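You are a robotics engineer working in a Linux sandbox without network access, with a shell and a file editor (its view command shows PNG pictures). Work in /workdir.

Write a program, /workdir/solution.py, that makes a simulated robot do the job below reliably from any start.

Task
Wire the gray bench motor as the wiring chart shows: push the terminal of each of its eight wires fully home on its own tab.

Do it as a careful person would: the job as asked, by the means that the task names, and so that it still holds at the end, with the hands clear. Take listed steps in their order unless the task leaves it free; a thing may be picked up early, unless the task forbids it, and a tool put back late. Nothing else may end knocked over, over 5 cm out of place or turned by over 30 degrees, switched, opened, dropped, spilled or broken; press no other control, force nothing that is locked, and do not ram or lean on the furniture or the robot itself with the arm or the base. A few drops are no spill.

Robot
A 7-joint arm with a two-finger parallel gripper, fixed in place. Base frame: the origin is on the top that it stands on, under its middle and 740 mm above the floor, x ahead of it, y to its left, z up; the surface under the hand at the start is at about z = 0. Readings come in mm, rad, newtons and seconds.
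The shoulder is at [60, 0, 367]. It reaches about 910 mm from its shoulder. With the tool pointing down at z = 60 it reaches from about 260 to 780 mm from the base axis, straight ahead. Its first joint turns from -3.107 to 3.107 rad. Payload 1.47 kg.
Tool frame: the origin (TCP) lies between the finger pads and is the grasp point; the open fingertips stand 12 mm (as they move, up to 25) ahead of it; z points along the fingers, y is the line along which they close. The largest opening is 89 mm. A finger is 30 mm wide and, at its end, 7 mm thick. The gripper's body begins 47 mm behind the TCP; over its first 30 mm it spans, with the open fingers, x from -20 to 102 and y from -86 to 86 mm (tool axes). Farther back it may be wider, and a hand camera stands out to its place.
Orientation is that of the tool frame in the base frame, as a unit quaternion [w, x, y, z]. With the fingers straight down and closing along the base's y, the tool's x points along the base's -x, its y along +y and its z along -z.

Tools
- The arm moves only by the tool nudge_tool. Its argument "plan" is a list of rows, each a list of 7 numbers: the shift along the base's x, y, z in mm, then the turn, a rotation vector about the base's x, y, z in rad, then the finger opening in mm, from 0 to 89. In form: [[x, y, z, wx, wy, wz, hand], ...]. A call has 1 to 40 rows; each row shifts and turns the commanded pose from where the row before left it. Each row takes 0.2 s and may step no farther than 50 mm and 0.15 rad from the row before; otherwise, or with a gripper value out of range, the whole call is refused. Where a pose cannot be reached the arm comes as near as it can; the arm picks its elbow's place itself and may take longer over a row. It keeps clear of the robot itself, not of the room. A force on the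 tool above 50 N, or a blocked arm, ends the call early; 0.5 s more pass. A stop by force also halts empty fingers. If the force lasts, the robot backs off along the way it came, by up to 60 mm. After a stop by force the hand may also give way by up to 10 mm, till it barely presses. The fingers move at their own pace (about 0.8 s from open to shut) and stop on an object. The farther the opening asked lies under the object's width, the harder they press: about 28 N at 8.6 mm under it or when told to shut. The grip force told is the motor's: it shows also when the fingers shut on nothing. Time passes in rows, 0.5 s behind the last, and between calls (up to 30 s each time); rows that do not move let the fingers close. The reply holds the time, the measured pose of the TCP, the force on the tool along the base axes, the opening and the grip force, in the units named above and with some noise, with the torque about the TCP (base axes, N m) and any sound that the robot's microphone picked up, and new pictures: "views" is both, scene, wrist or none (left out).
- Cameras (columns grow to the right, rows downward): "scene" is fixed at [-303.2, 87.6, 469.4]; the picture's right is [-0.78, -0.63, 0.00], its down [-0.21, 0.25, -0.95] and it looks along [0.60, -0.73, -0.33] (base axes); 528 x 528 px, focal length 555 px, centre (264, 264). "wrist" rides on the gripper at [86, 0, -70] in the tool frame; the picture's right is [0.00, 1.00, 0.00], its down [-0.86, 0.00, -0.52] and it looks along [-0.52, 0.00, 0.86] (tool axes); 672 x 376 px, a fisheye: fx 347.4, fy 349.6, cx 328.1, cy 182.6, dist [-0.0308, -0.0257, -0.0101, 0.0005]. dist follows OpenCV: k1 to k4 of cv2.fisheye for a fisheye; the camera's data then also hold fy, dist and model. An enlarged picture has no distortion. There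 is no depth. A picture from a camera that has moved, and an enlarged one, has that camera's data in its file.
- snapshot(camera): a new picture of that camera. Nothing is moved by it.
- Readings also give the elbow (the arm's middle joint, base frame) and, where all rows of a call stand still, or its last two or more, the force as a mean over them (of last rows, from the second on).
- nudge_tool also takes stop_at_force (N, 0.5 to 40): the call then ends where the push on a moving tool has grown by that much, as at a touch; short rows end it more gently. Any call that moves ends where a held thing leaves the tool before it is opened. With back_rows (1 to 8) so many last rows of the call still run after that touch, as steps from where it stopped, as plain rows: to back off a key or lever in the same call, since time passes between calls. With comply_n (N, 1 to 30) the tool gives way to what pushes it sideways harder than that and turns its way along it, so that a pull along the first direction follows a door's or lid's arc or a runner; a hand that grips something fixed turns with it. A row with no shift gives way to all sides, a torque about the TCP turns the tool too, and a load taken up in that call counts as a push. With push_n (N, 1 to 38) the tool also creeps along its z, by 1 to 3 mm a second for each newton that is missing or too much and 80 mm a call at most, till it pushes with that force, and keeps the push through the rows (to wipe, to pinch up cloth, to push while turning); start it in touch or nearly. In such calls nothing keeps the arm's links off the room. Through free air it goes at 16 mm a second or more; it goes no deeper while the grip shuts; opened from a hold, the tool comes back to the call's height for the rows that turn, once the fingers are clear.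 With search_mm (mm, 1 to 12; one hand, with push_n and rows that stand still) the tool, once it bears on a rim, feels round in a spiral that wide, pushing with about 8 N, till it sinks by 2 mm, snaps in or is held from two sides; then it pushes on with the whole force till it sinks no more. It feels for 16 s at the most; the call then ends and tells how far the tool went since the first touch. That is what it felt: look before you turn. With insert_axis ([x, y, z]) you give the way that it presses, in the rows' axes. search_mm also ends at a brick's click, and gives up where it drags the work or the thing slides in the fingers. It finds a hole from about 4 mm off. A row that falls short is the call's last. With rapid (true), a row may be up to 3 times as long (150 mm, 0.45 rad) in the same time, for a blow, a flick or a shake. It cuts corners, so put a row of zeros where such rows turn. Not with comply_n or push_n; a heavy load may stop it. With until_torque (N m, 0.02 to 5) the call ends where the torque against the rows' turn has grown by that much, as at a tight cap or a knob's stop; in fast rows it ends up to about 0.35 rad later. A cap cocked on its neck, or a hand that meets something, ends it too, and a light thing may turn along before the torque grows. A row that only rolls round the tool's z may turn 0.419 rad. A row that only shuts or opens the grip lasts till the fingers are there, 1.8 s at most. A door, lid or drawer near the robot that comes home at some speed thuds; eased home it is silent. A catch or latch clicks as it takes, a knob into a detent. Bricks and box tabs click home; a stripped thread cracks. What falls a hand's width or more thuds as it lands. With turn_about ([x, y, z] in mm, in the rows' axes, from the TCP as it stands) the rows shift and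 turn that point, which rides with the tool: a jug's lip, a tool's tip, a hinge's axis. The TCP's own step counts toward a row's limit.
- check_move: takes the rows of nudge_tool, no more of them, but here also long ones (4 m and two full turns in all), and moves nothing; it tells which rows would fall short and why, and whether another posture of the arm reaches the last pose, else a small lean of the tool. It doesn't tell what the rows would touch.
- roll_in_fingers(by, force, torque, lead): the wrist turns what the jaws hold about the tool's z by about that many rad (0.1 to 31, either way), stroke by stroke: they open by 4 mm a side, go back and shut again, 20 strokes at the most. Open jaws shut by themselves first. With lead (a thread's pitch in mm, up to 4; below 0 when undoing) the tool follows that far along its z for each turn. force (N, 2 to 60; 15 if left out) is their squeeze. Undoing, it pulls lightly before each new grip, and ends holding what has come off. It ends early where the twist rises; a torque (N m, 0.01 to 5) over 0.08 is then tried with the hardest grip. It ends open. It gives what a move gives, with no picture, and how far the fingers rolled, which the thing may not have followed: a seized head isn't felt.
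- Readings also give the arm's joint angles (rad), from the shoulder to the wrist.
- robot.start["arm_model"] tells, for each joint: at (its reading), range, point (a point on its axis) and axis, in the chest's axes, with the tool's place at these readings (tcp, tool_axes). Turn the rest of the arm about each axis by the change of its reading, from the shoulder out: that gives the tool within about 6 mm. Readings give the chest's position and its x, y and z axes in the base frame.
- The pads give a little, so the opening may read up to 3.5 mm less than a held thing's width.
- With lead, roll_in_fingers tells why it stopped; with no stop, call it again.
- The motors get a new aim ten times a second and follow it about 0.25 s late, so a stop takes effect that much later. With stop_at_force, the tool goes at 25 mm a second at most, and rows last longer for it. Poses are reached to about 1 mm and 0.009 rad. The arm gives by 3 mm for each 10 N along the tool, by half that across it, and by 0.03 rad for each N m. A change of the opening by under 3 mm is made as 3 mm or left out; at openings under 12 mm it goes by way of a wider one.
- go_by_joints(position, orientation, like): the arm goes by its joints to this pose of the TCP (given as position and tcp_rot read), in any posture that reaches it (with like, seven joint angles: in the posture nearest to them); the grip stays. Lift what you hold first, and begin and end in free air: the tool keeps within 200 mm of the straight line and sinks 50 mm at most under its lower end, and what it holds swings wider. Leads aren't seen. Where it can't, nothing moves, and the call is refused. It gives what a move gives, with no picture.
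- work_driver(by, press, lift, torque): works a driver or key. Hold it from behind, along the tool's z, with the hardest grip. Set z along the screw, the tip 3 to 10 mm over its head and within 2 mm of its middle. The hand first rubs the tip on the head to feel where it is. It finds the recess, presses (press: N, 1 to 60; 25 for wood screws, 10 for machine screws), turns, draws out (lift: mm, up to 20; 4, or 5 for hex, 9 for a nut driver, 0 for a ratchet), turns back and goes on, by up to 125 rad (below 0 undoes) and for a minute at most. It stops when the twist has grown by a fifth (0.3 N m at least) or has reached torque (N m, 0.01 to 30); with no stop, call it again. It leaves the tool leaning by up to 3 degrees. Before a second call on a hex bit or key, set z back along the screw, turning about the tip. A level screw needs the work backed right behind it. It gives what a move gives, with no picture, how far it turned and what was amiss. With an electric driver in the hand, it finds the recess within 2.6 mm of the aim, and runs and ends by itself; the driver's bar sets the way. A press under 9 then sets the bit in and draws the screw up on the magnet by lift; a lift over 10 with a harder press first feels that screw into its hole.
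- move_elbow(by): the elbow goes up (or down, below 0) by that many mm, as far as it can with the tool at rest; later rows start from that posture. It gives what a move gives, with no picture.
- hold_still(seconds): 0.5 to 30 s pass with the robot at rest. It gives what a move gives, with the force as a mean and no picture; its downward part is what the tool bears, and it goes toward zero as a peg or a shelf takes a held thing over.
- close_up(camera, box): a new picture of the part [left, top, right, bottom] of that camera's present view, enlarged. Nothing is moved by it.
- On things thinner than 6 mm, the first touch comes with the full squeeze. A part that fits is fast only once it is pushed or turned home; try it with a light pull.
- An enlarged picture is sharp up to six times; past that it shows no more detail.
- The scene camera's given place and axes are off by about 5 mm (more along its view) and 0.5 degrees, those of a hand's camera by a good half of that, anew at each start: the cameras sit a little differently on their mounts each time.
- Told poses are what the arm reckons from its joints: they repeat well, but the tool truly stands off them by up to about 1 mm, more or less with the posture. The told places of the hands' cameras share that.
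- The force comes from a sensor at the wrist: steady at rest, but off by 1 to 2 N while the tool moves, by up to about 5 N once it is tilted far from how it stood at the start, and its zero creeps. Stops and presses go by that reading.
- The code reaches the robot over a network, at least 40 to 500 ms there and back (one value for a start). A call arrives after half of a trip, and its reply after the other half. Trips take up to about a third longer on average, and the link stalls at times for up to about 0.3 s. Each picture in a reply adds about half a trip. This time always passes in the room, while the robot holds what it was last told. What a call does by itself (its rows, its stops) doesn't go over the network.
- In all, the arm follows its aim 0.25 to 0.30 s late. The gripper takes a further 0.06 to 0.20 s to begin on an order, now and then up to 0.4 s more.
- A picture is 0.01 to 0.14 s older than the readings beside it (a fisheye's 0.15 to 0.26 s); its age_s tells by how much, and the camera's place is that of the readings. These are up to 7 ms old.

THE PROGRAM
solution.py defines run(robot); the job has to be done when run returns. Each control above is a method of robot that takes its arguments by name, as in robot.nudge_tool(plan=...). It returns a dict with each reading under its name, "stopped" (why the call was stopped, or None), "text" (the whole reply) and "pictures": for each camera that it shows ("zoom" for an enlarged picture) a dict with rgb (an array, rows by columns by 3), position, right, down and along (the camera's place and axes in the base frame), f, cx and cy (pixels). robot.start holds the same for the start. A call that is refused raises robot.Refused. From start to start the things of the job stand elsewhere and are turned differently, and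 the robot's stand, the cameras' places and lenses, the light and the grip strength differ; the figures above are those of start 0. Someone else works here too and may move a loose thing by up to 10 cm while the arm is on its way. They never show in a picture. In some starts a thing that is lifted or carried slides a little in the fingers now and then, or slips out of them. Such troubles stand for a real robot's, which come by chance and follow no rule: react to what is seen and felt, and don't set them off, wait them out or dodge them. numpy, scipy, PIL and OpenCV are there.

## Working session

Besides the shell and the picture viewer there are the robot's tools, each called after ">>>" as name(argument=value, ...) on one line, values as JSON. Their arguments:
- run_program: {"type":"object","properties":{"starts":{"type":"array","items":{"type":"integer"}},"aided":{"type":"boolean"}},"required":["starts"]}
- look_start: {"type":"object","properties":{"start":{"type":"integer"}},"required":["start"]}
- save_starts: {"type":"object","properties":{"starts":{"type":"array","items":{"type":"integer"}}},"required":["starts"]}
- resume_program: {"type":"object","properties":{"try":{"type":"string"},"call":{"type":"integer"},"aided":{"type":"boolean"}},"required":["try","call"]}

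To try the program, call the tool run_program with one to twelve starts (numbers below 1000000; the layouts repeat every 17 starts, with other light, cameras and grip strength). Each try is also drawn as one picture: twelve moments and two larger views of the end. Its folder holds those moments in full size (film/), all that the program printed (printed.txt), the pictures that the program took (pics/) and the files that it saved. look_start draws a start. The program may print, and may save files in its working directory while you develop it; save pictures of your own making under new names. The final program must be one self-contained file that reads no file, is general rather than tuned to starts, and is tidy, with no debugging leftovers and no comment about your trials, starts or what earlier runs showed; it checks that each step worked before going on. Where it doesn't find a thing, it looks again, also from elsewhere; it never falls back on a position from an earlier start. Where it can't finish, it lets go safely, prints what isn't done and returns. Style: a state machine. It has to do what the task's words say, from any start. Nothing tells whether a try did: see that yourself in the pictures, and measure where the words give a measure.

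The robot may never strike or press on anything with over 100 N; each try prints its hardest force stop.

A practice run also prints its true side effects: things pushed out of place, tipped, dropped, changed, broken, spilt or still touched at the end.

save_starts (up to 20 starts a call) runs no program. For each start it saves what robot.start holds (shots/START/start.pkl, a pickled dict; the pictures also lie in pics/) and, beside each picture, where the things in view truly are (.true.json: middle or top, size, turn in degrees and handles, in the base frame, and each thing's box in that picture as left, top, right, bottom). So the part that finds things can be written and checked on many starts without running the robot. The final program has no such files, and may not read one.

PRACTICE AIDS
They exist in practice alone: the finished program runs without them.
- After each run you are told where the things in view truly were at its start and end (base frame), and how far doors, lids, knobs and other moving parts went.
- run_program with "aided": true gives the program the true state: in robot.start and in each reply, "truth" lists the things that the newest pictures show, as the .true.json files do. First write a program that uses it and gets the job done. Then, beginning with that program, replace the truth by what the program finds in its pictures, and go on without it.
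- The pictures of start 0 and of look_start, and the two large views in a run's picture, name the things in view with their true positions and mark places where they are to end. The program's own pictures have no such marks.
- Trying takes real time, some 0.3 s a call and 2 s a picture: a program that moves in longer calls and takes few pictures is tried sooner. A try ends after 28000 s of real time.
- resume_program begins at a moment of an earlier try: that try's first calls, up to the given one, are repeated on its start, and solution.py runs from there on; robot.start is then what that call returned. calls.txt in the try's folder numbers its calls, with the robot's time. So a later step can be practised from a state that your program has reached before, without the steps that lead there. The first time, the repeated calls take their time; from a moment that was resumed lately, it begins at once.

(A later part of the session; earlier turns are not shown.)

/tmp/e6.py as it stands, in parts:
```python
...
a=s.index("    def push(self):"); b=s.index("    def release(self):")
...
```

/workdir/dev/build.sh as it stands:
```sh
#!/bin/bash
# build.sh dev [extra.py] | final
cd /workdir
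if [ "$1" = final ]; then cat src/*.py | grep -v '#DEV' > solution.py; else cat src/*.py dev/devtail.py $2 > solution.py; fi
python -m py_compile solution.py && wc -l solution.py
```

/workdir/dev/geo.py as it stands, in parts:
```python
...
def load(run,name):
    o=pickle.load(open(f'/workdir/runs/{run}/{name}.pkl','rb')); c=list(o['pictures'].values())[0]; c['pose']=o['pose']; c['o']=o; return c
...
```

>>> run_program(starts=[710982,301589,843431,416443,786245,841313,743434,607526,49302,535759,294463,740042])

```text
start 710982: the program ran to its end; ended at 966 s after 531 calls; force stops 0; side effects: none; picture: runs/043_start710982/film.png
truly, at the start (base frame, mm): white motor wire middle [281.0, -434.0, 13.0]; white spade terminal middle [262.0, -473.0, 3.0], turned 173.0 degrees; black motor wire middle [261.0, -425.0, 9.0]; black spade terminal middle [225.0, -491.0, 3.0], turned 176.0 degrees; green motor wire middle [214.0, -431.0, 8.0]; green spade terminal middle [141.0, -526.0, 3.0], turned -173.0 degrees; red motor wire middle [287.0, -664.0, 18.0]; red spade terminal middle [261.0, -646.0, 3.0], turned 4.0 degrees; orange motor wire middle [260.0, -656.0, 10.0]; orange spade terminal middle [227.0, -599.0, 3.0], turned 1.0 degrees; brown motor wire middle [248.0, -691.0, 8.0]; brown spade terminal middle [207.0, -646.0, 3.0], turned -5.0 degrees; blue motor wire middle [226.0, -681.0, 8.0]; blue spade terminal middle [170.0, -592.0, 3.0], turned -8.0 degrees; yellow motor wire middle [209.0, -689.0, 6.0]; yellow spade terminal middle [129.0, -579.0, 3.0], turned -8.0 degrees
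truly, at the end (base frame, mm): white motor wire middle [261.0, -502.0, 61.0]; white spade terminal middle [296.0, -528.0, 98.0], turned -90.0 degrees; black motor wire middle [253.0, -474.0, 43.0]; black spade terminal middle [296.0, -498.0, 98.0], turned -90.0 degrees; green motor wire middle [245.0, -515.0, 37.0]; green spade terminal middle [296.0, -590.0, 98.0], turned -90.0 degrees; red motor wire middle [265.0, -597.0, 45.0]; red spade terminal middle [296.0, -571.0, 56.0], turned -90.0 degrees; orange motor wire middle [259.0, -624.0, 26.0]; orange spade terminal middle [296.0, -601.0, 56.0], turned -90.0 degrees; brown motor wire middle [245.0, -594.0, 31.0]; brown spade terminal middle [296.0, -541.0, 56.0], turned -90.0 degrees; blue motor wire middle [246.0, -623.0, 37.0]; blue spade terminal middle [296.0, -558.0, 98.0], turned -90.0 degrees; yellow motor wire middle [230.0, -602.0, 17.0]; yellow spade terminal middle [296.0, -511.0, 56.0], turned -90.0 degrees
All eight terminals are home.

start 301589: the program ran to its end; ended at 972 s after 542 calls; force stops 0; side effects: none; picture: runs/043_start301589/film.png
truly, at the start (base frame, mm): white motor wire middle [335.0, -434.0, 13.0]; white spade terminal middle [325.0, -474.0, 3.0], turned 179.0 degrees; black motor wire middle [310.0, -411.0, 9.0]; black spade terminal middle [267.0, -456.0, 3.0], turned -175.0 degrees; green motor wire middle [280.0, -394.0, 8.0]; green spade terminal middle [195.0, -451.0, 3.0], turned 178.0 degrees; red motor wire middle [320.0, -630.0, 13.0]; red spade terminal middle [325.0, -583.0, 3.0], turned -8.0 degrees; orange motor wire middle [312.0, -670.0, 10.0]; orange spade terminal middle [274.0, -632.0, 3.0], turned 0.0 degrees; brown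 motor wire middle [296.0, -667.0, 9.0]; brown spade terminal middle [244.0, -591.0, 3.0], turned -5.0 degrees; blue motor wire middle [285.0, -703.0, 7.0]; blue spade terminal middle [235.0, -635.0, 3.0], turned -2.0 degrees; yellow motor wire middle [256.0, -719.0, 6.0]; yellow spade terminal middle [154.0, -646.0, 3.0], turned -5.0 degrees
truly, at the end (base frame, mm): white motor wire middle [310.0, -499.0, 64.0]; white spade terminal middle [346.0, -528.0, 98.0], turned -90.0 degrees; black motor wire middle [301.0, -468.0, 50.0]; black spade terminal middle [346.0, -498.0, 98.0], turned -90.0 degrees; green motor wire middle [292.0, -519.0, 39.0]; green spade terminal middle [346.0, -590.0, 98.0], turned -90.0 degrees; red motor wire middle [317.0, -600.0, 38.0]; red spade terminal middle [346.0, -571.0, 56.0], turned -90.0 degrees; orange motor wire middle [306.0, -625.0, 34.0]; orange spade terminal middle [346.0, -601.0, 56.0], turned -90.0 degrees; brown motor wire middle [299.0, -604.0, 24.0]; brown spade terminal middle [346.0, -541.0, 56.0], turned -90.0 degrees; blue motor wire middle [294.0, -617.0, 36.0]; blue spade terminal middle [346.0, -558.0, 98.0], turned -90.0 degrees; yellow motor wire middle [278.0, -596.0, 17.0]; yellow spade terminal middle [346.0, -511.0, 56.0], turned -90.0 degrees
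All eight terminals are home.

start 843431: the program ran to its end; ended at 887 s after 504 calls; force stops 0; side effects: none; picture: runs/043_start843431/film.png
truly, at the start (base frame, mm): white motor wire middle [313.0, 222.0, 12.0]; white spade terminal middle [374.0, 225.0, 3.0], turned -88.0 degrees; black motor wire middle [294.0, 192.0, 9.0]; black spade terminal middle [373.0, 151.0, 3.0], turned -86.0 degrees; green motor wire middle [272.0, 158.0, 8.0]; green spade terminal middle [351.0, 71.0, 3.0], turned -86.0 degrees; red motor wire middle [487.0, 217.0, 13.0]; red spade terminal middle [440.0, 204.0, 3.0], turned 94.0 degrees; orange motor wire middle [504.0, 204.0, 10.0]; orange spade terminal middle [446.0, 171.0, 3.0], turned 85.0 degrees; brown motor wire middle [522.0, 192.0, 8.0]; brown spade terminal middle [453.0, 143.0, 3.0], turned 87.0 degrees; blue motor wire middle [554.0, 179.0, 7.0]; blue spade terminal middle [491.0, 115.0, 3.0], turned 94.0 degrees; yellow motor wire middle [541.0, 150.0, 7.0]; yellow spade terminal middle [436.0, 71.0, 3.0], turned 88.0 degrees
truly, at the end (base frame, mm): white motor wire middle [349.0, 212.0, 57.0]; white spade terminal middle [378.0, 245.0, 98.0], turned 0.0 degrees; black motor wire middle [322.0, 204.0, 42.0]; black spade terminal middle [348.0, 245.0, 98.0], turned 0.0 degrees; green motor wire middle [358.0, 196.0, 39.0]; green spade terminal middle [440.0, 245.0, 98.0], turned 0.0 degrees; red motor wire middle [449.0, 215.0, 40.0]; red spade terminal middle [421.0, 245.0, 56.0], turned 0.0 degrees; orange motor wire middle [476.0, 207.0, 30.0]; orange spade terminal middle [451.0, 245.0, 56.0], turned 0.0 degrees; brown motor wire middle [446.0, 197.0, 24.0]; brown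 spade terminal middle [391.0, 245.0, 56.0], turned 0.0 degrees; blue motor wire middle [464.0, 192.0, 36.0]; blue spade terminal middle [408.0, 245.0, 98.0], turned 0.0 degrees; yellow motor wire middle [442.0, 176.0, 17.0]; yellow spade terminal middle [361.0, 245.0, 56.0], turned 0.0 degrees
All eight terminals are home.

start 416443: the program ran to its end; ended at 926 s after 530 calls; force stops 0; side effects: none; picture: runs/043_start416443/film.png
truly, at the start (base frame, mm): white motor wire middle [405.0, 221.0, 12.0]; white spade terminal middle [462.0, 218.0, 3.0], turned -83.0 degrees; black motor wire middle [365.0, 204.0, 9.0]; black spade terminal middle [415.0, 166.0, 3.0], turned -91.0 degrees; green motor wire middle [364.0, 176.0, 8.0]; green spade terminal middle [449.0, 102.0, 3.0], turned -93.0 degrees; red motor wire middle [613.0, 236.0, 18.0]; red spade terminal middle [590.0, 218.0, 3.0], turned 83.0 degrees; orange motor wire middle [616.0, 215.0, 10.0]; orange spade terminal middle [567.0, 186.0, 3.0], turned 89.0 degrees; brown motor wire middle [640.0, 197.0, 8.0]; brown spade terminal middle [594.0, 150.0, 3.0], turned 85.0 degrees; blue motor wire middle [636.0, 181.0, 7.0]; blue spade terminal middle [548.0, 116.0, 3.0], turned 96.0 degrees; yellow motor wire middle [642.0, 154.0, 6.0]; yellow spade terminal middle [539.0, 59.0, 3.0], turned 82.0 degrees
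truly, at the end (base frame, mm): white motor wire middle [448.0, 211.0, 59.0]; white spade terminal middle [478.0, 245.0, 98.0], turned 0.0 degrees; black motor wire middle [425.0, 199.0, 51.0]; black spade terminal middle [448.0, 245.0, 98.0], turned 0.0 degrees; green motor wire middle [469.0, 192.0, 36.0]; green spade terminal middle [540.0, 245.0, 98.0], turned 0.0 degrees; red motor wire middle [563.0, 220.0, 40.0]; red spade terminal middle [521.0, 245.0, 56.0], turned 0.0 degrees; orange motor wire middle [575.0, 206.0, 31.0]; orange spade terminal middle [551.0, 245.0, 56.0], turned 0.0 degrees; brown motor wire middle [540.0, 197.0, 25.0]; brown spade terminal middle [491.0, 245.0, 56.0], turned 0.0 degrees; blue motor wire middle [574.0, 195.0, 36.0]; blue spade terminal middle [508.0, 245.0, 98.0], turned 0.0 degrees; yellow motor wire middle [553.0, 179.0, 17.0]; yellow spade terminal middle [461.0, 245.0, 56.0], turned 0.0 degrees
All eight terminals are home.

start 786245: the program ran to its end; ended at 965 s after 538 calls; force stops 0; side effects: none; picture: runs/043_start786245/film.png
truly, at the start (base frame, mm): white motor wire middle [274.0, -391.0, 12.0]; white spade terminal middle [255.0, -438.0, 3.0], turned -175.0 degrees; black motor wire middle [255.0, -386.0, 9.0]; black spade terminal middle [225.0, -459.0, 3.0], turned 175.0 degrees; green motor wire middle [223.0, -361.0, 8.0]; green spade terminal middle [139.0, -438.0, 3.0], turned 173.0 degrees; red motor wire middle [274.0, -590.0, 13.0]; red spade terminal middle [272.0, -547.0, 3.0], turned -3.0 degrees; orange motor wire middle [256.0, -596.0, 10.0]; orange spade terminal middle [236.0, -530.0, 3.0], turned -1.0 degrees; brown motor wire middle [249.0, -635.0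, 8.0]; brown spade terminal middle [207.0, -580.0, 3.0], turned -8.0 degrees; blue motor wire middle [229.0, -638.0, 7.0]; blue spade terminal middle [171.0, -553.0, 3.0], turned -6.0 degrees; yellow motor wire middle [213.0, -650.0, 6.0]; yellow spade terminal middle [137.0, -549.0, 3.0], turned 0.0 degrees
truly, at the end (base frame, mm): white motor wire middle [261.0, -447.0, 64.0]; white spade terminal middle [296.0, -478.0, 98.0], turned -90.0 degrees; black motor wire middle [253.0, -425.0, 43.0]; black spade terminal middle [296.0, -448.0, 98.0], turned -90.0 degrees; green motor wire middle [243.0, -469.0, 37.0]; green spade terminal middle [296.0, -540.0, 98.0], turned -90.0 degrees; red motor wire middle [270.0, -556.0, 40.0]; red spade terminal middle [296.0, -521.0, 56.0], turned -90.0 degrees; orange motor wire middle [259.0, -572.0, 25.0]; orange spade terminal middle [296.0, -551.0, 56.0], turned -90.0 degrees; brown motor wire middle [246.0, -547.0, 28.0]; brown spade terminal middle [296.0, -491.0, 56.0], turned -90.0 degrees; blue motor wire middle [244.0, -570.0, 36.0]; blue spade terminal middle [296.0, -508.0, 98.0], turned -90.0 degrees; yellow motor wire middle [228.0, -546.0, 17.0]; yellow spade terminal middle [296.0, -461.0, 56.0], turned -90.0 degrees
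All eight terminals are home.

start 841313: the program ran to its end; ended at 1013 s after 525 calls; force stops 0; side effects: none; picture: runs/043_start841313/film.png
truly, at the start (base frame, mm): white motor wire middle [225.0, -399.0, 12.0]; white spade terminal middle [210.0, -454.0, 3.0], turned 175.0 degrees; black motor wire middle [198.0, -386.0, 9.0]; black spade terminal middle [158.0, -458.0, 3.0], turned -179.0 degrees; green motor wire middle [160.0, -368.0, 8.0]; green spade terminal middle [70.0, -444.0, 3.0], turned 180.0 degrees; red motor wire middle [234.0, -612.0, 17.0]; red spade terminal middle [210.0, -589.0, 3.0], turned 0.0 degrees; orange motor wire middle [209.0, -605.0, 10.0]; orange spade terminal middle [176.0, -545.0, 3.0], turned -1.0 degrees; brown motor wire middle [192.0, -615.0, 8.0]; brown spade terminal middle [145.0, -538.0, 3.0], turned 6.0 degrees; blue motor wire middle [184.0, -657.0, 7.0]; blue spade terminal middle [123.0, -596.0, 3.0], turned 8.0 degrees; yellow motor wire middle [161.0, -667.0, 6.0]; yellow spade terminal middle [72.0, -587.0, 3.0], turned 7.0 degrees
truly, at the end (base frame, mm): white motor wire middle [214.0, -454.0, 58.0]; white spade terminal middle [246.0, -478.0, 98.0], turned -90.0 degrees; black motor wire middle [203.0, -423.0, 43.0]; black spade terminal middle [246.0, -448.0, 98.0], turned -90.0 degrees; green motor wire middle [193.0, -466.0, 39.0]; green spade terminal middle [246.0, -540.0, 98.0], turned -90.0 degrees; red motor wire middle [218.0, -548.0, 44.0]; red spade terminal middle [246.0, -521.0, 56.0], turned -90.0 degrees; orange motor wire middle [208.0, -577.0, 29.0]; orange spade terminal middle [246.0, -551.0, 56.0], turned -90.0 degrees; brown motor wire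 middle [198.0, -546.0, 23.0]; brown spade terminal middle [246.0, -491.0, 56.0], turned -90.0 degrees; blue motor wire middle [193.0, -563.0, 36.0]; blue spade terminal middle [246.0, -508.0, 98.0], turned -90.0 degrees; yellow motor wire middle [177.0, -540.0, 17.0]; yellow spade terminal middle [246.0, -461.0, 56.0], turned -90.0 degrees
All eight terminals are home.

start 743434: the program ran to its end; ended at 876 s after 438 calls; force stops 0; side effects: none; picture: runs/043_start743434/film.png
truly, at the start (base frame, mm): white motor wire middle [321.0, -382.0, 13.0]; white spade terminal middle [286.0, -415.0, 3.0], turned -177.0 degrees; black motor wire middle [302.0, -360.0, 9.0]; black spade terminal middle [249.0, -403.0, 3.0], turned 180.0 degrees; green motor wire middle [257.0, -383.0, 9.0]; green spade terminal middle [173.0, -475.0, 3.0], turned -179.0 degrees; red motor wire middle [328.0, -606.0, 15.0]; red spade terminal middle [306.0, -574.0, 3.0], turned -1.0 degrees; orange motor wire middle [309.0, -607.0, 10.0]; orange spade terminal middle [276.0, -550.0, 3.0], turned -4.0 degrees; brown motor wire middle [295.0, -626.0, 8.0]; brown spade terminal middle [246.0, -560.0, 3.0], turned 1.0 degrees; blue motor wire middle [279.0, -644.0, 7.0]; blue spade terminal middle [216.0, -567.0, 3.0], turned 3.0 degrees; yellow motor wire middle [257.0, -654.0, 6.0]; yellow spade terminal middle [168.0, -563.0, 3.0], turned -7.0 degrees
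truly, at the end (base frame, mm): white motor wire middle [310.0, -444.0, 66.0]; white spade terminal middle [346.0, -478.0, 98.0], turned -90.0 degrees; black motor wire middle [301.0, -420.0, 49.0]; black spade terminal middle [346.0, -448.0, 98.0], turned -90.0 degrees; green motor wire middle [294.0, -466.0, 38.0]; green spade terminal middle [346.0, -540.0, 98.0], turned -90.0 degrees; red motor wire middle [315.0, -549.0, 42.0]; red spade terminal middle [346.0, -521.0, 56.0], turned -90.0 degrees; orange motor wire middle [308.0, -573.0, 27.0]; orange spade terminal middle [346.0, -551.0, 56.0], turned -90.0 degrees; brown motor wire middle [299.0, -550.0, 23.0]; brown spade terminal middle [346.0, -491.0, 56.0], turned -90.0 degrees; blue motor wire middle [294.0, -569.0, 36.0]; blue spade terminal middle [346.0, -508.0, 98.0], turned -90.0 degrees; yellow motor wire middle [278.0, -547.0, 17.0]; yellow spade terminal middle [346.0, -461.0, 56.0], turned -90.0 degrees
All eight terminals are home.

start 607526: the program ran to its end; ended at 920 s after 527 calls; force stops 0; side effects: none; picture: runs/043_start607526/film.png
truly, at the start (base frame, mm): white motor wire middle [331.0, -341.0, 12.0]; white spade terminal middle [325.0, -389.0, 3.0], turned -180.0 degrees; black motor wire middle [298.0, -331.0, 9.0]; black spade terminal middle [253.0, -400.0, 3.0], turned -175.0 degrees; green motor wire middle [277.0, -312.0, 8.0]; green spade terminal middle [212.0, -393.0, 3.0], turned -179.0 degrees; red motor wire middle [318.0, -538.0, 13.0]; red spade terminal middle [311.0, -493.0, 3.0], turned -8.0 degrees; orange motor wire middle [312.0, -564.0, 10.0]; orange spade terminal middle [281.0, -514.0, 3.0], turned -3.0 degrees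; brown motor wire middle [295.0, -571.0, 8.0]; brown spade terminal middle [248.0, -499.0, 3.0], turned 5.0 degrees; blue motor wire middle [278.0, -598.0, 7.0]; blue spade terminal middle [217.0, -527.0, 3.0], turned -2.0 degrees; yellow motor wire middle [263.0, -622.0, 6.0]; yellow spade terminal middle [184.0, -547.0, 3.0], turned -5.0 degrees
truly, at the end (base frame, mm): white motor wire middle [311.0, -399.0, 62.0]; white spade terminal middle [346.0, -428.0, 98.0], turned -90.0 degrees; black motor wire middle [303.0, -369.0, 45.0]; black spade terminal middle [346.0, -398.0, 98.0], turned -90.0 degrees; green motor wire middle [292.0, -418.0, 38.0]; green spade terminal middle [346.0, -490.0, 98.0], turned -90.0 degrees; red motor wire middle [315.0, -500.0, 41.0]; red spade terminal middle [346.0, -471.0, 56.0], turned -90.0 degrees; orange motor wire middle [306.0, -525.0, 31.0]; orange spade terminal middle [346.0, -501.0, 56.0], turned -90.0 degrees; brown motor wire middle [297.0, -494.0, 23.0]; brown spade terminal middle [346.0, -441.0, 56.0], turned -90.0 degrees; blue motor wire middle [292.0, -515.0, 36.0]; blue spade terminal middle [346.0, -458.0, 98.0], turned -90.0 degrees; yellow motor wire middle [278.0, -490.0, 16.0]; yellow spade terminal middle [346.0, -411.0, 56.0], turned -90.0 degrees
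All eight terminals are home.

start 49302: the program ran to its end; ended at 897 s after 526 calls; force stops 0; side effects: none; picture: runs/043_start49302/film.png
truly, at the start (base frame, mm): white motor wire middle [447.0, 273.0, 12.0]; white spade terminal middle [500.0, 259.0, 3.0], turned -88.0 degrees; black motor wire middle [428.0, 248.0, 9.0]; black spade terminal middle [493.0, 202.0, 3.0], turned -88.0 degrees; green motor wire middle [405.0, 218.0, 8.0]; green spade terminal middle [471.0, 128.0, 3.0], turned -90.0 degrees; red motor wire middle [637.0, 274.0, 13.0]; red spade terminal middle [592.0, 271.0, 3.0], turned 97.0 degrees; orange motor wire middle [676.0, 265.0, 10.0]; orange spade terminal middle [646.0, 226.0, 3.0], turned 89.0 degrees; brown motor wire middle [661.0, 240.0, 9.0]; brown spade terminal middle [582.0, 200.0, 3.0], turned 87.0 degrees; blue motor wire middle [703.0, 233.0, 7.0]; blue spade terminal middle [636.0, 178.0, 3.0], turned 90.0 degrees; yellow motor wire middle [695.0, 220.0, 6.0]; yellow spade terminal middle [585.0, 160.0, 3.0], turned 98.0 degrees
truly, at the end (base frame, mm): white motor wire middle [497.0, 260.0, 61.0]; white spade terminal middle [528.0, 295.0, 98.0], turned 0.0 degrees; black motor wire middle [470.0, 252.0, 45.0]; black spade terminal middle [498.0, 295.0, 98.0], turned 0.0 degrees; green motor wire middle [519.0, 243.0, 38.0]; green spade terminal middle [590.0, 295.0, 98.0], turned 0.0 degrees; red motor wire middle [599.0, 266.0, 37.0]; red spade terminal middle [571.0, 295.0, 56.0], turned 1.0 degrees; orange motor wire middle [625.0, 256.0, 32.0]; orange spade terminal middle [601.0, 295.0, 56.0], turned 0.0 degrees; brown motor wire middle [599.0, 248.0, 24.0]; brown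 spade terminal middle [541.0, 295.0, 56.0], turned 0.0 degrees; blue motor wire middle [615.0, 243.0, 37.0]; blue spade terminal middle [558.0, 295.0, 98.0], turned 0.0 degrees; yellow motor wire middle [598.0, 226.0, 17.0]; yellow spade terminal middle [511.0, 295.0, 56.0], turned 0.0 degrees
All eight terminals are home.

start 535759: the program ran to its end; ended at 1274 s after 734 calls; force stops 0; side effects: none; picture: runs/043_start535759/film.png
truly, at the start (base frame, mm): white motor wire middle [258.0, -361.0, 12.0]; white spade terminal middle [231.0, -422.0, 3.0], turned 178.0 degrees; black motor wire middle [252.0, -317.0, 9.0]; black spade terminal middle [208.0, -370.0, 3.0], turned -173.0 degrees; green motor wire middle [226.0, -306.0, 8.0]; green spade terminal middle [159.0, -380.0, 3.0], turned 179.0 degrees; red motor wire middle [293.0, -564.0, 22.0]; red spade terminal middle [284.0, -538.0, 3.0], turned 4.0 degrees; orange motor wire middle [260.0, -549.0, 10.0]; orange spade terminal middle [227.0, -483.0, 3.0], turned -6.0 degrees; brown motor wire middle [250.0, -587.0, 8.0]; brown spade terminal middle [208.0, -535.0, 3.0], turned 2.0 degrees; blue motor wire middle [230.0, -589.0, 7.0]; blue spade terminal middle [166.0, -504.0, 3.0], turned 4.0 degrees; yellow motor wire middle [203.0, -600.0, 6.0]; yellow spade terminal middle [104.0, -506.0, 3.0], turned -2.0 degrees
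truly, at the end (base frame, mm): white motor wire middle [261.0, -398.0, 59.0]; white spade terminal middle [296.0, -428.0, 98.0], turned -90.0 degrees; black motor wire middle [251.0, -368.0, 50.0]; black spade terminal middle [296.0, -398.0, 98.0], turned -90.0 degrees; green motor wire middle [243.0, -423.0, 37.0]; green spade terminal middle [296.0, -490.0, 98.0], turned -90.0 degrees; red motor wire middle [267.0, -502.0, 39.0]; red spade terminal middle [296.0, -471.0, 56.0], turned -90.0 degrees; orange motor wire middle [264.0, -531.0, 24.0]; orange spade terminal middle [296.0, -501.0, 56.0], turned -90.0 degrees; brown motor wire middle [246.0, -496.0, 30.0]; brown spade terminal middle [296.0, -441.0, 56.0], turned -90.0 degrees; blue motor wire middle [247.0, -522.0, 35.0]; blue spade terminal middle [296.0, -458.0, 98.0], turned -90.0 degrees; yellow motor wire middle [231.0, -499.0, 16.0]; yellow spade terminal middle [296.0, -411.0, 56.0], turned -90.0 degrees
The step set_down did not work: stopped in row 15: the held thing left the tool; the commanded pose is now the measured one
All eight terminals are home.

start 294463: the program ran to its end; ended at 1119 s after 567 calls; force stops 0; side effects: none; picture: runs/043_start294463/film.png
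truly, at the start (base frame, mm): white motor wire middle [324.0, -380.0, 12.0]; white spade terminal middle [305.0, -408.0, 3.0], turned -175.0 degrees; black motor wire middle [312.0, -386.0, 10.0]; black spade terminal middle [279.0, -466.0, 3.0], turned 174.0 degrees; green motor wire middle [269.0, -366.0, 8.0]; green spade terminal middle [175.0, -440.0, 3.0], turned -174.0 degrees; red motor wire middle [326.0, -598.0, 14.0]; red spade terminal middle [312.0, -559.0, 3.0], turned 6.0 degrees; orange motor wire middle [317.0, -627.0, 10.0]; orange spade terminal middle [282.0, -598.0, 3.0], turned -2.0 degrees; brown motor wire middle [307.0, -624.0, 8.0]; brown spade terminal middle [280.0, -552.0, 3.0], turned -5.0 degrees; blue motor wire middle [283.0, -630.0, 7.0]; blue spade terminal middle [231.0, -538.0, 3.0], turned 2.0 degrees; yellow motor wire middle [254.0, -642.0, 6.0]; yellow spade terminal middle [163.0, -539.0, 3.0], turned -3.0 degrees
truly, at the end (base frame, mm): white motor wire middle [310.0, -452.0, 66.0]; white spade terminal middle [346.0, -478.0, 98.0], turned -90.0 degrees; black motor wire middle [306.0, -424.0, 38.0]; black spade terminal middle [346.0, -448.0, 98.0], turned -90.0 degrees; green motor wire middle [296.0, -455.0, 40.0]; green spade terminal middle [346.0, -540.0, 98.0], turned -90.0 degrees; red motor wire middle [316.0, -550.0, 40.0]; red spade terminal middle [346.0, -521.0, 56.0], turned -90.0 degrees; orange motor wire middle [308.0, -576.0, 35.0]; orange spade terminal middle [346.0, -551.0, 56.0], turned -90.0 degrees; brown motor wire middle [297.0, -545.0, 23.0]; brown spade terminal middle [346.0, -491.0, 56.0], turned -90.0 degrees; blue motor wire middle [296.0, -572.0, 36.0]; blue spade terminal middle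 [346.0, -508.0, 98.0], turned -90.0 degrees; yellow motor wire middle [280.0, -549.0, 17.0]; yellow spade terminal middle [346.0, -461.0, 56.0], turned -90.0 degrees
All eight terminals are home.

start 740042: the program ran to its end; ended at 1173 s after 645 calls; force stops 0; side effects: none; picture: runs/043_start740042/film.png
truly, at the start (base frame, mm): white motor wire middle [319.0, -406.0, 12.0]; white spade terminal middle [313.0, -465.0, 3.0], turned -174.0 degrees; black motor wire middle [292.0, -382.0, 9.0]; black spade terminal middle [239.0, -449.0, 3.0], turned -178.0 degrees; green motor wire middle [266.0, -374.0, 7.0]; green spade terminal middle [191.0, -461.0, 3.0], turned -175.0 degrees; red motor wire middle [341.0, -612.0, 21.0]; red spade terminal middle [335.0, -584.0, 3.0], turned 0.0 degrees; orange motor wire middle [314.0, -611.0, 10.0]; orange spade terminal middle [280.0, -557.0, 3.0], turned 5.0 degrees; brown motor wire middle [294.0, -618.0, 8.0]; brown spade terminal middle [249.0, -544.0, 3.0], turned 0.0 degrees; blue motor wire middle [281.0, -655.0, 7.0]; blue spade terminal middle [222.0, -593.0, 3.0], turned 3.0 degrees; yellow motor wire middle [253.0, -637.0, 7.0]; yellow spade terminal middle [183.0, -527.0, 3.0], turned 2.0 degrees
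truly, at the end (base frame, mm): white motor wire middle [312.0, -448.0, 57.0]; white spade terminal middle [346.0, -478.0, 98.0], turned -90.0 degrees; black motor wire middle [303.0, -420.0, 44.0]; black spade terminal middle [346.0, -448.0, 98.0], turned -90.0 degrees; green motor wire middle [294.0, -466.0, 38.0]; green spade terminal middle [346.0, -540.0, 98.0], turned -90.0 degrees; red motor wire middle [317.0, -547.0, 48.0]; red spade terminal middle [345.0, -521.0, 56.0], turned -90.0 degrees; orange motor wire middle [309.0, -577.0, 28.0]; orange spade terminal middle [346.0, -551.0, 56.0], turned -89.0 degrees; brown motor wire middle [299.0, -548.0, 22.0]; brown spade terminal middle [346.0, -491.0, 56.0], turned -90.0 degrees; blue motor wire middle [297.0, -566.0, 36.0]; blue spade terminal middle [346.0, -508.0, 98.0], turned -90.0 degrees; yellow motor wire middle [282.0, -546.0, 16.0]; yellow spade terminal middle [346.0, -461.0, 56.0], turned -90.0 degrees
All eight terminals are home.
```

```bash
cd /workdir; cat > dev/seq.py <<'E'
import json,glob,sys
import numpy as np
d='runs/'+sys.argv[1]; o=[float(sys.argv[2]),float(sys.argv[3]),0]
calls=[l.split() for l in open(d+'/calls.txt')]
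pics=sorted(glob.glob(d+'/pics/*.json'))[2:]
k=0; line=''
for c in calls:
    name=c[3]
    if name in('snapshot','close_up'):
        j=json.load(open(pics[k])); p=np.array(j['position'])-o
        if p[2]<240 or 275<p[2]<285: print(line,'|',c[0],c[1],pics[k].split('/')[-1][:3],p.round(0),np.round(j['along'],2)); line=''
        k+=1
    else: line+={'nudge_tool':'n','check_move':'','hold_still':'h','go_by_joints':'J'}[name]
E
python dev/seq.py 043_start740042 359.5 -506 | sed -n 5,60p
```

```text
nhnhnhhnhnhnhnhnnh | 63 70.7 074 [-165.   30.  128.] [ 0.76  0.08 -0.65]
nhnnnnnnnnhnhnhnnh | 92 118.6 111 [-169.  -75.  102.] [ 0.88 -0.01 -0.48]
nhnnnnnnnnhnhnhnnh | 121 166.5 145 [-161.  -80.  129.] [ 0.76 -0.02 -0.65]
nhnnnnnnnnhnhnhJnnh | 151 218.9 180 [-121.  -81.  157.] [ 0.35  0.39 -0.85]
nhnnnnnnnnhnhnhnnh | 179 265.6 212 [-120.  -84.  159.] [ 0.37  0.36 -0.86]
nhnnnnnnnnhnhnhnnh | 207 312.7 243 [-126.  -76.  158.] [ 0.43  0.3  -0.85]
nhnnnnnnnnnnhnhnhnnh | 238 365.8 277 [-117.  -74.  158.] [ 0.29  0.43 -0.85]
nhnnnnnnnnhnhnhJnnh | 267 416.8 308 [-127.  -70.  156.] [ 0.4   0.33 -0.86]
nhnnnnnh | 277 433.7 319 [-126.  -67.  125.] [ 0.41  0.32 -0.86]
nh | 280 445.8 322 [-133.  -16.  148.] [ 0.52  0.   -0.85]
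nhnnnnnnnnnnnnnnhnhnhnnh | 313 502.4 357 [ -68. -148.  158.] [-0.06  0.51 -0.86]
nnnnhnnnnnh | 326 529.5 371 [ -84. -148.  125.] [-0.06  0.52 -0.85]
nh | 329 542.9 375 [-135.  -45.  144.] [ 0.54  0.   -0.84]
nhnnnnnnnnnnnnnnhnhnhnnh | 362 604.0 410 [-106. -136.  158.] [-0.03  0.52 -0.86]
nhnnnnnh | 372 620.5 420 [-113. -135.  125.] [-0.02  0.52 -0.85]
nh | 375 633.8 423 [-136.   15.  143.] [ 0.55 -0.   -0.84]
nhnnnnnnnnnnnnnhnhnhJnnh | 408 691.3 458 [-174. -118.  159.] [-0.02  0.52 -0.86]
nhnnnnnh | 418 707.2 468 [-173. -118.  125.] [-0.02  0.52 -0.86]
nnh | 422 722.6 473 [-134.   46.  148.] [ 0.52  0.   -0.86]
nhnnnnnnnnnnnnnh | 441 753.3 492 [-130.  -99.  219.] [ 0.43  0.3  -0.85]
nh | 445 758.0 497 [-132.  110.  220.] [ 0.42 -0.29 -0.86]
nh | 449 762.3 501 [-85.   1. 280.] [ 0.28 -0.   -0.96]
nhnhnhnnh | 466 794.4 518 [-132.   17.  157.] [ 0.33  0.4  -0.86]
nhnnnnnh | 476 811.0 529 [-129.   15.  125.] [ 0.33  0.4  -0.85]
nnh | 480 827.9 533 [ 44.  30. 191.] [-0.52 -0.   -0.86]
nhnnnnnnnnnnnnnhnhnhJnnh | 512 893.0 567 [-132.  -17.  159.] [ 0.08  0.51 -0.86]
nhnnnnnh | 522 910.6 577 [-132.  -17.  125.] [ 0.08  0.51 -0.86]
nnh | 526 926.4 581 [ 43.  60. 190.] [-0.52 -0.01 -0.85]
nhnnnnnnnnnnnnnhnhnhnnh | 557 993.0 614 [-129. -179.  158.] [-0.03  0.51 -0.86]
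nhnnnnnh | 567 1010.0 624 [-129. -179.  125.] [-0.04  0.52 -0.85]
nnh | 571 1026.4 628 [-129.   -3.  189.] [ 0.52  0.   -0.86]
nhnnnnnnnnnnnnnnhnhnhnnh | 603 1086.0 661 [-162.  -35.  158.] [-0.04  0.52 -0.85]
nhnnnnnh | 613 1103.8 672 [-162.  -33.  125.] [-0.04  0.52 -0.86]
nnh | 617 1121.6 676 [ 46. -32. 189.] [-0.52 -0.   -0.86]
nhnnnnnnnnnnnnnh | 635 1153.3 694 [-130. -100.  221.] [ 0.42  0.3  -0.86]
nh | 639 1158.1 698 [-131.  110.  220.] [ 0.42 -0.3  -0.85]
nh | 643 1162.2 703 [-85.   2. 280.] [ 0.28  0.   -0.96]
```

```bash
cd /workdir; python - <<'E'
from PIL import Image
fs=[f'runs/043_start740042/pics/{n}_zoom.png' for n in (501,703,694)]
ims=[Image.open(f) for f in fs]
print([i.size for i in ims])
W=sum(i.width for i in ims);H=max(i.height for i in ims)
o=Image.new('RGB',(W,H));x=0
for i in ims:o.paste(i,(x,0));x+=i.width
o.crop((0,130,W,540)).save('v/a.png')
E
python dev/seq.py 043_start535759 309.5 -456 | sed -n 5,20p
```

```text
[(672, 672), (672, 672), (672, 672)]
nhnhnhhnhnhnhnhnnh | 63 64.0 073 [-80. -48. 158.] [ 0.01  0.52 -0.86]
nhnnnnnnnnnnhnhnhJnnh | 95 110.3 113 [-169.  -86.  100.] [ 0.88  0.03 -0.48]
nhnnnnnnnhnhnhnnh | 123 151.8 146 [ -71. -164.  159.] [ 0.09  0.51 -0.85]
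nhnnnnnh | 133 166.8 157 [ -64. -162.  126.] [ 0.07  0.52 -0.85]
nnnnnnhnhnhJnnh | 158 207.1 186 [ -82. -164.  159.] [ 0.18  0.49 -0.85]
nnhnnnnnnnnhnhnhnnh | 188 263.6 220 [  24. -205.  159.] [-0.41  0.31 -0.86]
nhnnnnh | 197 277.3 230 [  21. -206.  129.] [-0.41  0.31 -0.86]
nnh | 201 293.1 235 [-137.  -14.  144.] [ 0.57 -0.   -0.82]
nhnnnnnnnnnnnnnh | 218 318.4 253 [-138.  -15.  143.] [ 0.58  0.   -0.82]
nnnnnnnhnhnhJnnh | 244 372.0 282 [   8. -207.  156.] [-0.41  0.32 -0.85]
nhnnnnnh | 254 387.1 292 [   8. -206.  128.] [-0.42  0.31 -0.85]
nnh | 258 403.2 297 [-138.  -15.  148.] [ 0.55 -0.   -0.84]
nhnnnnnnnnnnnnnh | 275 428.2 315 [-137.  -16.  147.] [ 0.55 -0.   -0.84]
nnnnnnnhnhnhnnh | 300 480.8 342 [  10. -212.  160.] [-0.42  0.3  -0.86]
nhnnnnnh | 310 495.3 353 [   9. -206.  128.] [-0.44  0.27 -0.86]
nnh | 314 510.6 357 [-141.  -18.  143.] [ 0.58  0.   -0.81]
```

View /workdir/v/a.png

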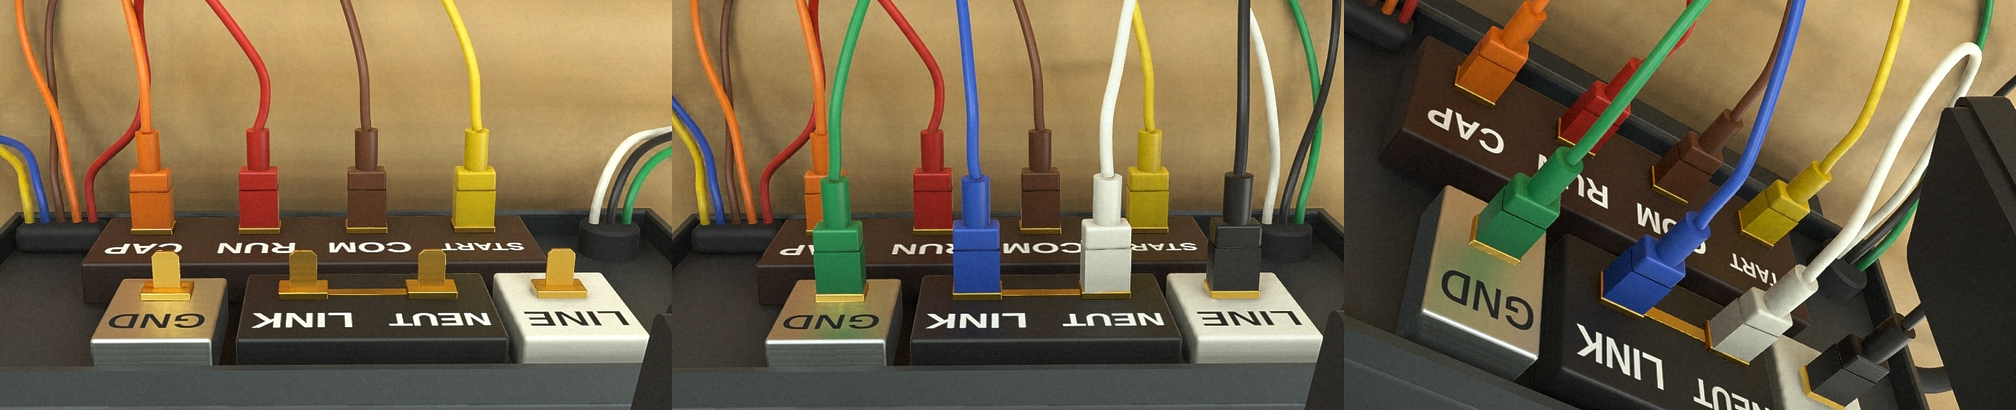

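```bash
cd /workdir; dev/build.sh dev; python - <<'E'
import glob,re
for d in sorted(glob.glob('runs/036*')+glob.glob('runs/042*')):
    L=open(d+'/log.txt').read().split('\n'); tab=None; pend=None; last={}
    for l in L:
        m=re.search(r'replan (\d) (\w+) \(.(\w+)',l)
        if m: tab=int(m[1]); kind=m[3]
        m=re.search(r'\] rest \[(.*?)\] (\S+)',l)
        if m: pend=[round(float(x)) for x in m[1].split()[:2]]+[int(m[2])]
        m=re.search(r'\] loose (.*)',l)
        if m:
            lo=eval(m[1])
            if pend and tab in lo and tab in (2,5): print(d[5:],tab,kind,last[tab][:2],last[tab][3],'->',pend,'err',[a-b for a,b in zip((*lo[tab][:2],lo[tab][3]),pend)],lo[tab][4:])
            pend=None; last=lo
E
```

```text
1751 solution.py
036_start100 5 ends (-46, 41) -84 -> [-88, 54, -99] err [0, 2, -20] (0, 0)
036_start100 2 ends (-24, -79) 88 -> [-58, -96, 91] err [7, 3, 23] (0, 0)
036_start101 5 ends (-37, 64) -94 -> [-70, 78, -109] err [0, -3, -13] (0, 0)
036_start101 2 ends (-33, -24) 92 -> [-76, 6, 104] err [10, -14, 15] (0, 0)
036_start101 2 sides (-66, -8) 119 -> [-100, -6, 103] err [3, -2, 16] (0, 0)
036_start102 5 ends (-49, 52) -95 -> [-64, 90, -118] err [-5, -7, -11] (6, 0)
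036_start104 5 ends (-50, 56) -87 -> [-70, 78, -103] err [-1, -3, -9] (0, 0)
036_start104 2 ends (-38, -37) 96 -> [-70, -24, 104] err [6, -4, 12] (0, 0)
036_start106 5 sides (-79, 35) -91 -> [-70, 84, -110] err [-4, -5, 3] (0, 0)
036_start106 2 ends (-26, -82) 93 -> [-52, -48, 63] err [7, -7, 3] (0, 0)
036_start108 2 ends (-47, -53) 94 -> [-70, 6, 55] err [4, -9, 19] (0, 0)
036_start108 2 sides (-66, -3) 74 -> [-64, 24, 69] err [3, -18, 1] (0, 0)
036_start111 5 ends (-34, 82) -90 -> [-58, 102, -122] err [1, -1, -4] (0, 0)
036_start111 2 ends (-34, -27) 81 -> [-76, -24, 98] err [8, -1, 14] (0, 0)
042_start200 5 sides (-54, 71) -90 -> [-76, 66, -90] err [1, 0, -8] (0, 0)
042_start200 2 ends (-52, -63) 93 -> [-94, -30, 85] err [3, -3, 12] (0, 0)
042_start201 5 ends (-34, 68) -89 -> [-76, 78, -103] err [15, -8, -8] (0, 0)
042_start201 5 sides (-61, 70) -111 -> [-76, 96, -124] err [0, -5, -8] (0, 0)
042_start201 2 ends (-48, -38) 81 -> [-82, 0, 79] err [20, -17, 10] (0, 0)
042_start201 2 sides (-62, -17) 89 -> [-76, -6, 64] err [1, -1, 21] (0, 0)
042_start202 5 ends (-46, 41) -84 -> [-76, 84, -111] err [-4, -7, -12] (0, 0)
042_start202 2 ends (-24, -78) 89 -> [-52, -102, 68] err [7, 0, 32] (0, 0)
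042_start202 2 ends (-45, -102) 100 -> [-88, -96, 89] err [7, 1, 13] (0, 0)
042_start203 5 ends (-38, 65) -94 -> [-76, 84, -112] err [0, -4, -16] (0, 0)
042_start203 2 ends (-33, -24) 93 -> [-76, 6, 100] err [8, -11, 13] (0, 0)
042_start204 5 ends (-49, 52) -95 -> [-70, 90, -118] err [-5, -6, -15] (0, 0)
042_start205 2 ends (-45, -91) 96 -> [-52, -108, 80] err [3, 4, 27] (0, 0)
042_start205 2 sides (-49, -104) 107 -> [-82, -144, 110] err [5, 3, 19] (0, 0)
042_start206 5 ends (-50, 56) -88 -> [-76, 78, -103] err [-1, -5, -13] (0, 0)
042_start206 2 ends (-38, -36) 96 -> [-82, -36, 115] err [6, -3, 15] (0, 0)
042_start207 5 sides (-60, 63) -90 -> [-76, 78, -102] err [-1, -1, -4] (0, 0)
042_start208 5 sides (-78, 34) -91 -> [-70, 84, -110] err [-5, -6, 3] (0, 0)
042_start208 2 ends (-30, -82) 96 -> [-52, -60, 54] err [10, -5, 14] (0, 0)
042_start208 2 ends (-42, -65) 68 -> [-58, -150, 107] err [5, 4, 21] (0, 0)
042_start210 2 ends (-47, -53) 95 -> [-70, 6, 55] err [8, -10, 17] (0, 0)
042_start210 2 sides (-62, -4) 72 -> [-58, 24, 41] err [2, -10, 21] (0, 0)
```

>>> run_program(starts=[740042,535759], aided=true)

```text
start 740042: the program ran to its end; ended at 1073 s after 603 calls; force stops 0; side effects: none; picture: runs/044_start740042/film.png
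truly, at the start (base frame, mm): white motor wire middle [319.0, -406.0, 12.0]; white spade terminal middle [313.0, -465.0, 3.0], turned -174.0 degrees; black motor wire middle [292.0, -382.0, 9.0]; black spade terminal middle [239.0, -449.0, 3.0], turned -178.0 degrees; green motor wire middle [266.0, -374.0, 7.0]; green spade terminal middle [191.0, -461.0, 3.0], turned -175.0 degrees; red motor wire middle [341.0, -612.0, 21.0]; red spade terminal middle [335.0, -584.0, 3.0], turned 0.0 degrees; orange motor wire middle [314.0, -611.0, 10.0]; orange spade terminal middle [280.0, -557.0, 3.0], turned 5.0 degrees; brown motor wire middle [294.0, -618.0, 8.0]; brown spade terminal middle [249.0, -544.0, 3.0], turned 0.0 degrees; blue motor wire middle [281.0, -655.0, 7.0]; blue spade terminal middle [222.0, -593.0, 3.0], turned 3.0 degrees; yellow motor wire middle [253.0, -637.0, 7.0]; yellow spade terminal middle [183.0, -527.0, 3.0], turned 2.0 degrees
truly, at the end (base frame, mm): white motor wire middle [312.0, -448.0, 57.0]; white spade terminal middle [346.0, -478.0, 98.0], turned -90.0 degrees; black motor wire middle [303.0, -419.0, 46.0]; black spade terminal middle [346.0, -448.0, 98.0], turned -90.0 degrees; green motor wire middle [294.0, -467.0, 37.0]; green spade terminal middle [346.0, -540.0, 98.0], turned -90.0 degrees; red motor wire middle [317.0, -550.0, 43.0]; red spade terminal middle [346.0, -521.0, 56.0], turned -90.0 degrees; orange motor wire middle [309.0, -577.0, 28.0]; orange spade terminal middle [346.0, -551.0, 56.0], turned -90.0 degrees; brown motor wire middle [299.0, -547.0, 22.0]; brown spade terminal middle [346.0, -491.0, 56.0], turned -90.0 degrees; blue motor wire middle [302.0, -573.0, 36.0]; blue spade terminal middle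 [346.0, -508.0, 98.0], turned -90.0 degrees; yellow motor wire middle [287.0, -554.0, 15.0]; yellow spade terminal middle [346.0, -461.0, 56.0], turned -90.0 degrees
All eight terminals are home.

start 535759: the program ran to its end; ended at 1346 s after 806 calls; force stops 0; side effects: none; picture: runs/044_start535759/film.png
truly, at the start (base frame, mm): white motor wire middle [258.0, -361.0, 12.0]; white spade terminal middle [231.0, -422.0, 3.0], turned 178.0 degrees; black motor wire middle [252.0, -317.0, 9.0]; black spade terminal middle [208.0, -370.0, 3.0], turned -173.0 degrees; green motor wire middle [226.0, -306.0, 8.0]; green spade terminal middle [159.0, -380.0, 3.0], turned 179.0 degrees; red motor wire middle [293.0, -564.0, 22.0]; red spade terminal middle [284.0, -538.0, 3.0], turned 4.0 degrees; orange motor wire middle [260.0, -549.0, 10.0]; orange spade terminal middle [227.0, -483.0, 3.0], turned -6.0 degrees; brown motor wire middle [250.0, -587.0, 8.0]; brown spade terminal middle [208.0, -535.0, 3.0], turned 2.0 degrees; blue motor wire middle [230.0, -589.0, 7.0]; blue spade terminal middle [166.0, -504.0, 3.0], turned 4.0 degrees; yellow motor wire middle [203.0, -600.0, 6.0]; yellow spade terminal middle [104.0, -506.0, 3.0], turned -2.0 degrees
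truly, at the end (base frame, mm): white motor wire middle [261.0, -398.0, 59.0]; white spade terminal middle [296.0, -428.0, 98.0], turned -90.0 degrees; black motor wire middle [251.0, -368.0, 50.0]; black spade terminal middle [296.0, -398.0, 98.0], turned -90.0 degrees; green motor wire middle [243.0, -423.0, 37.0]; green spade terminal middle [296.0, -490.0, 98.0], turned -90.0 degrees; red motor wire middle [268.0, -507.0, 40.0]; red spade terminal middle [296.0, -471.0, 56.0], turned -90.0 degrees; orange motor wire middle [264.0, -531.0, 24.0]; orange spade terminal middle [296.0, -501.0, 56.0], turned -90.0 degrees; brown motor wire middle [245.0, -496.0, 30.0]; brown spade terminal middle [296.0, -441.0, 56.0], turned -90.0 degrees; blue motor wire middle [247.0, -523.0, 35.0]; blue spade terminal middle [296.0, -458.0, 98.0], turned -90.0 degrees; yellow motor wire middle [231.0, -499.0, 16.0]; yellow spade terminal middle [296.0, -411.0, 56.0], turned -90.0 degrees
All eight terminals are home.
```

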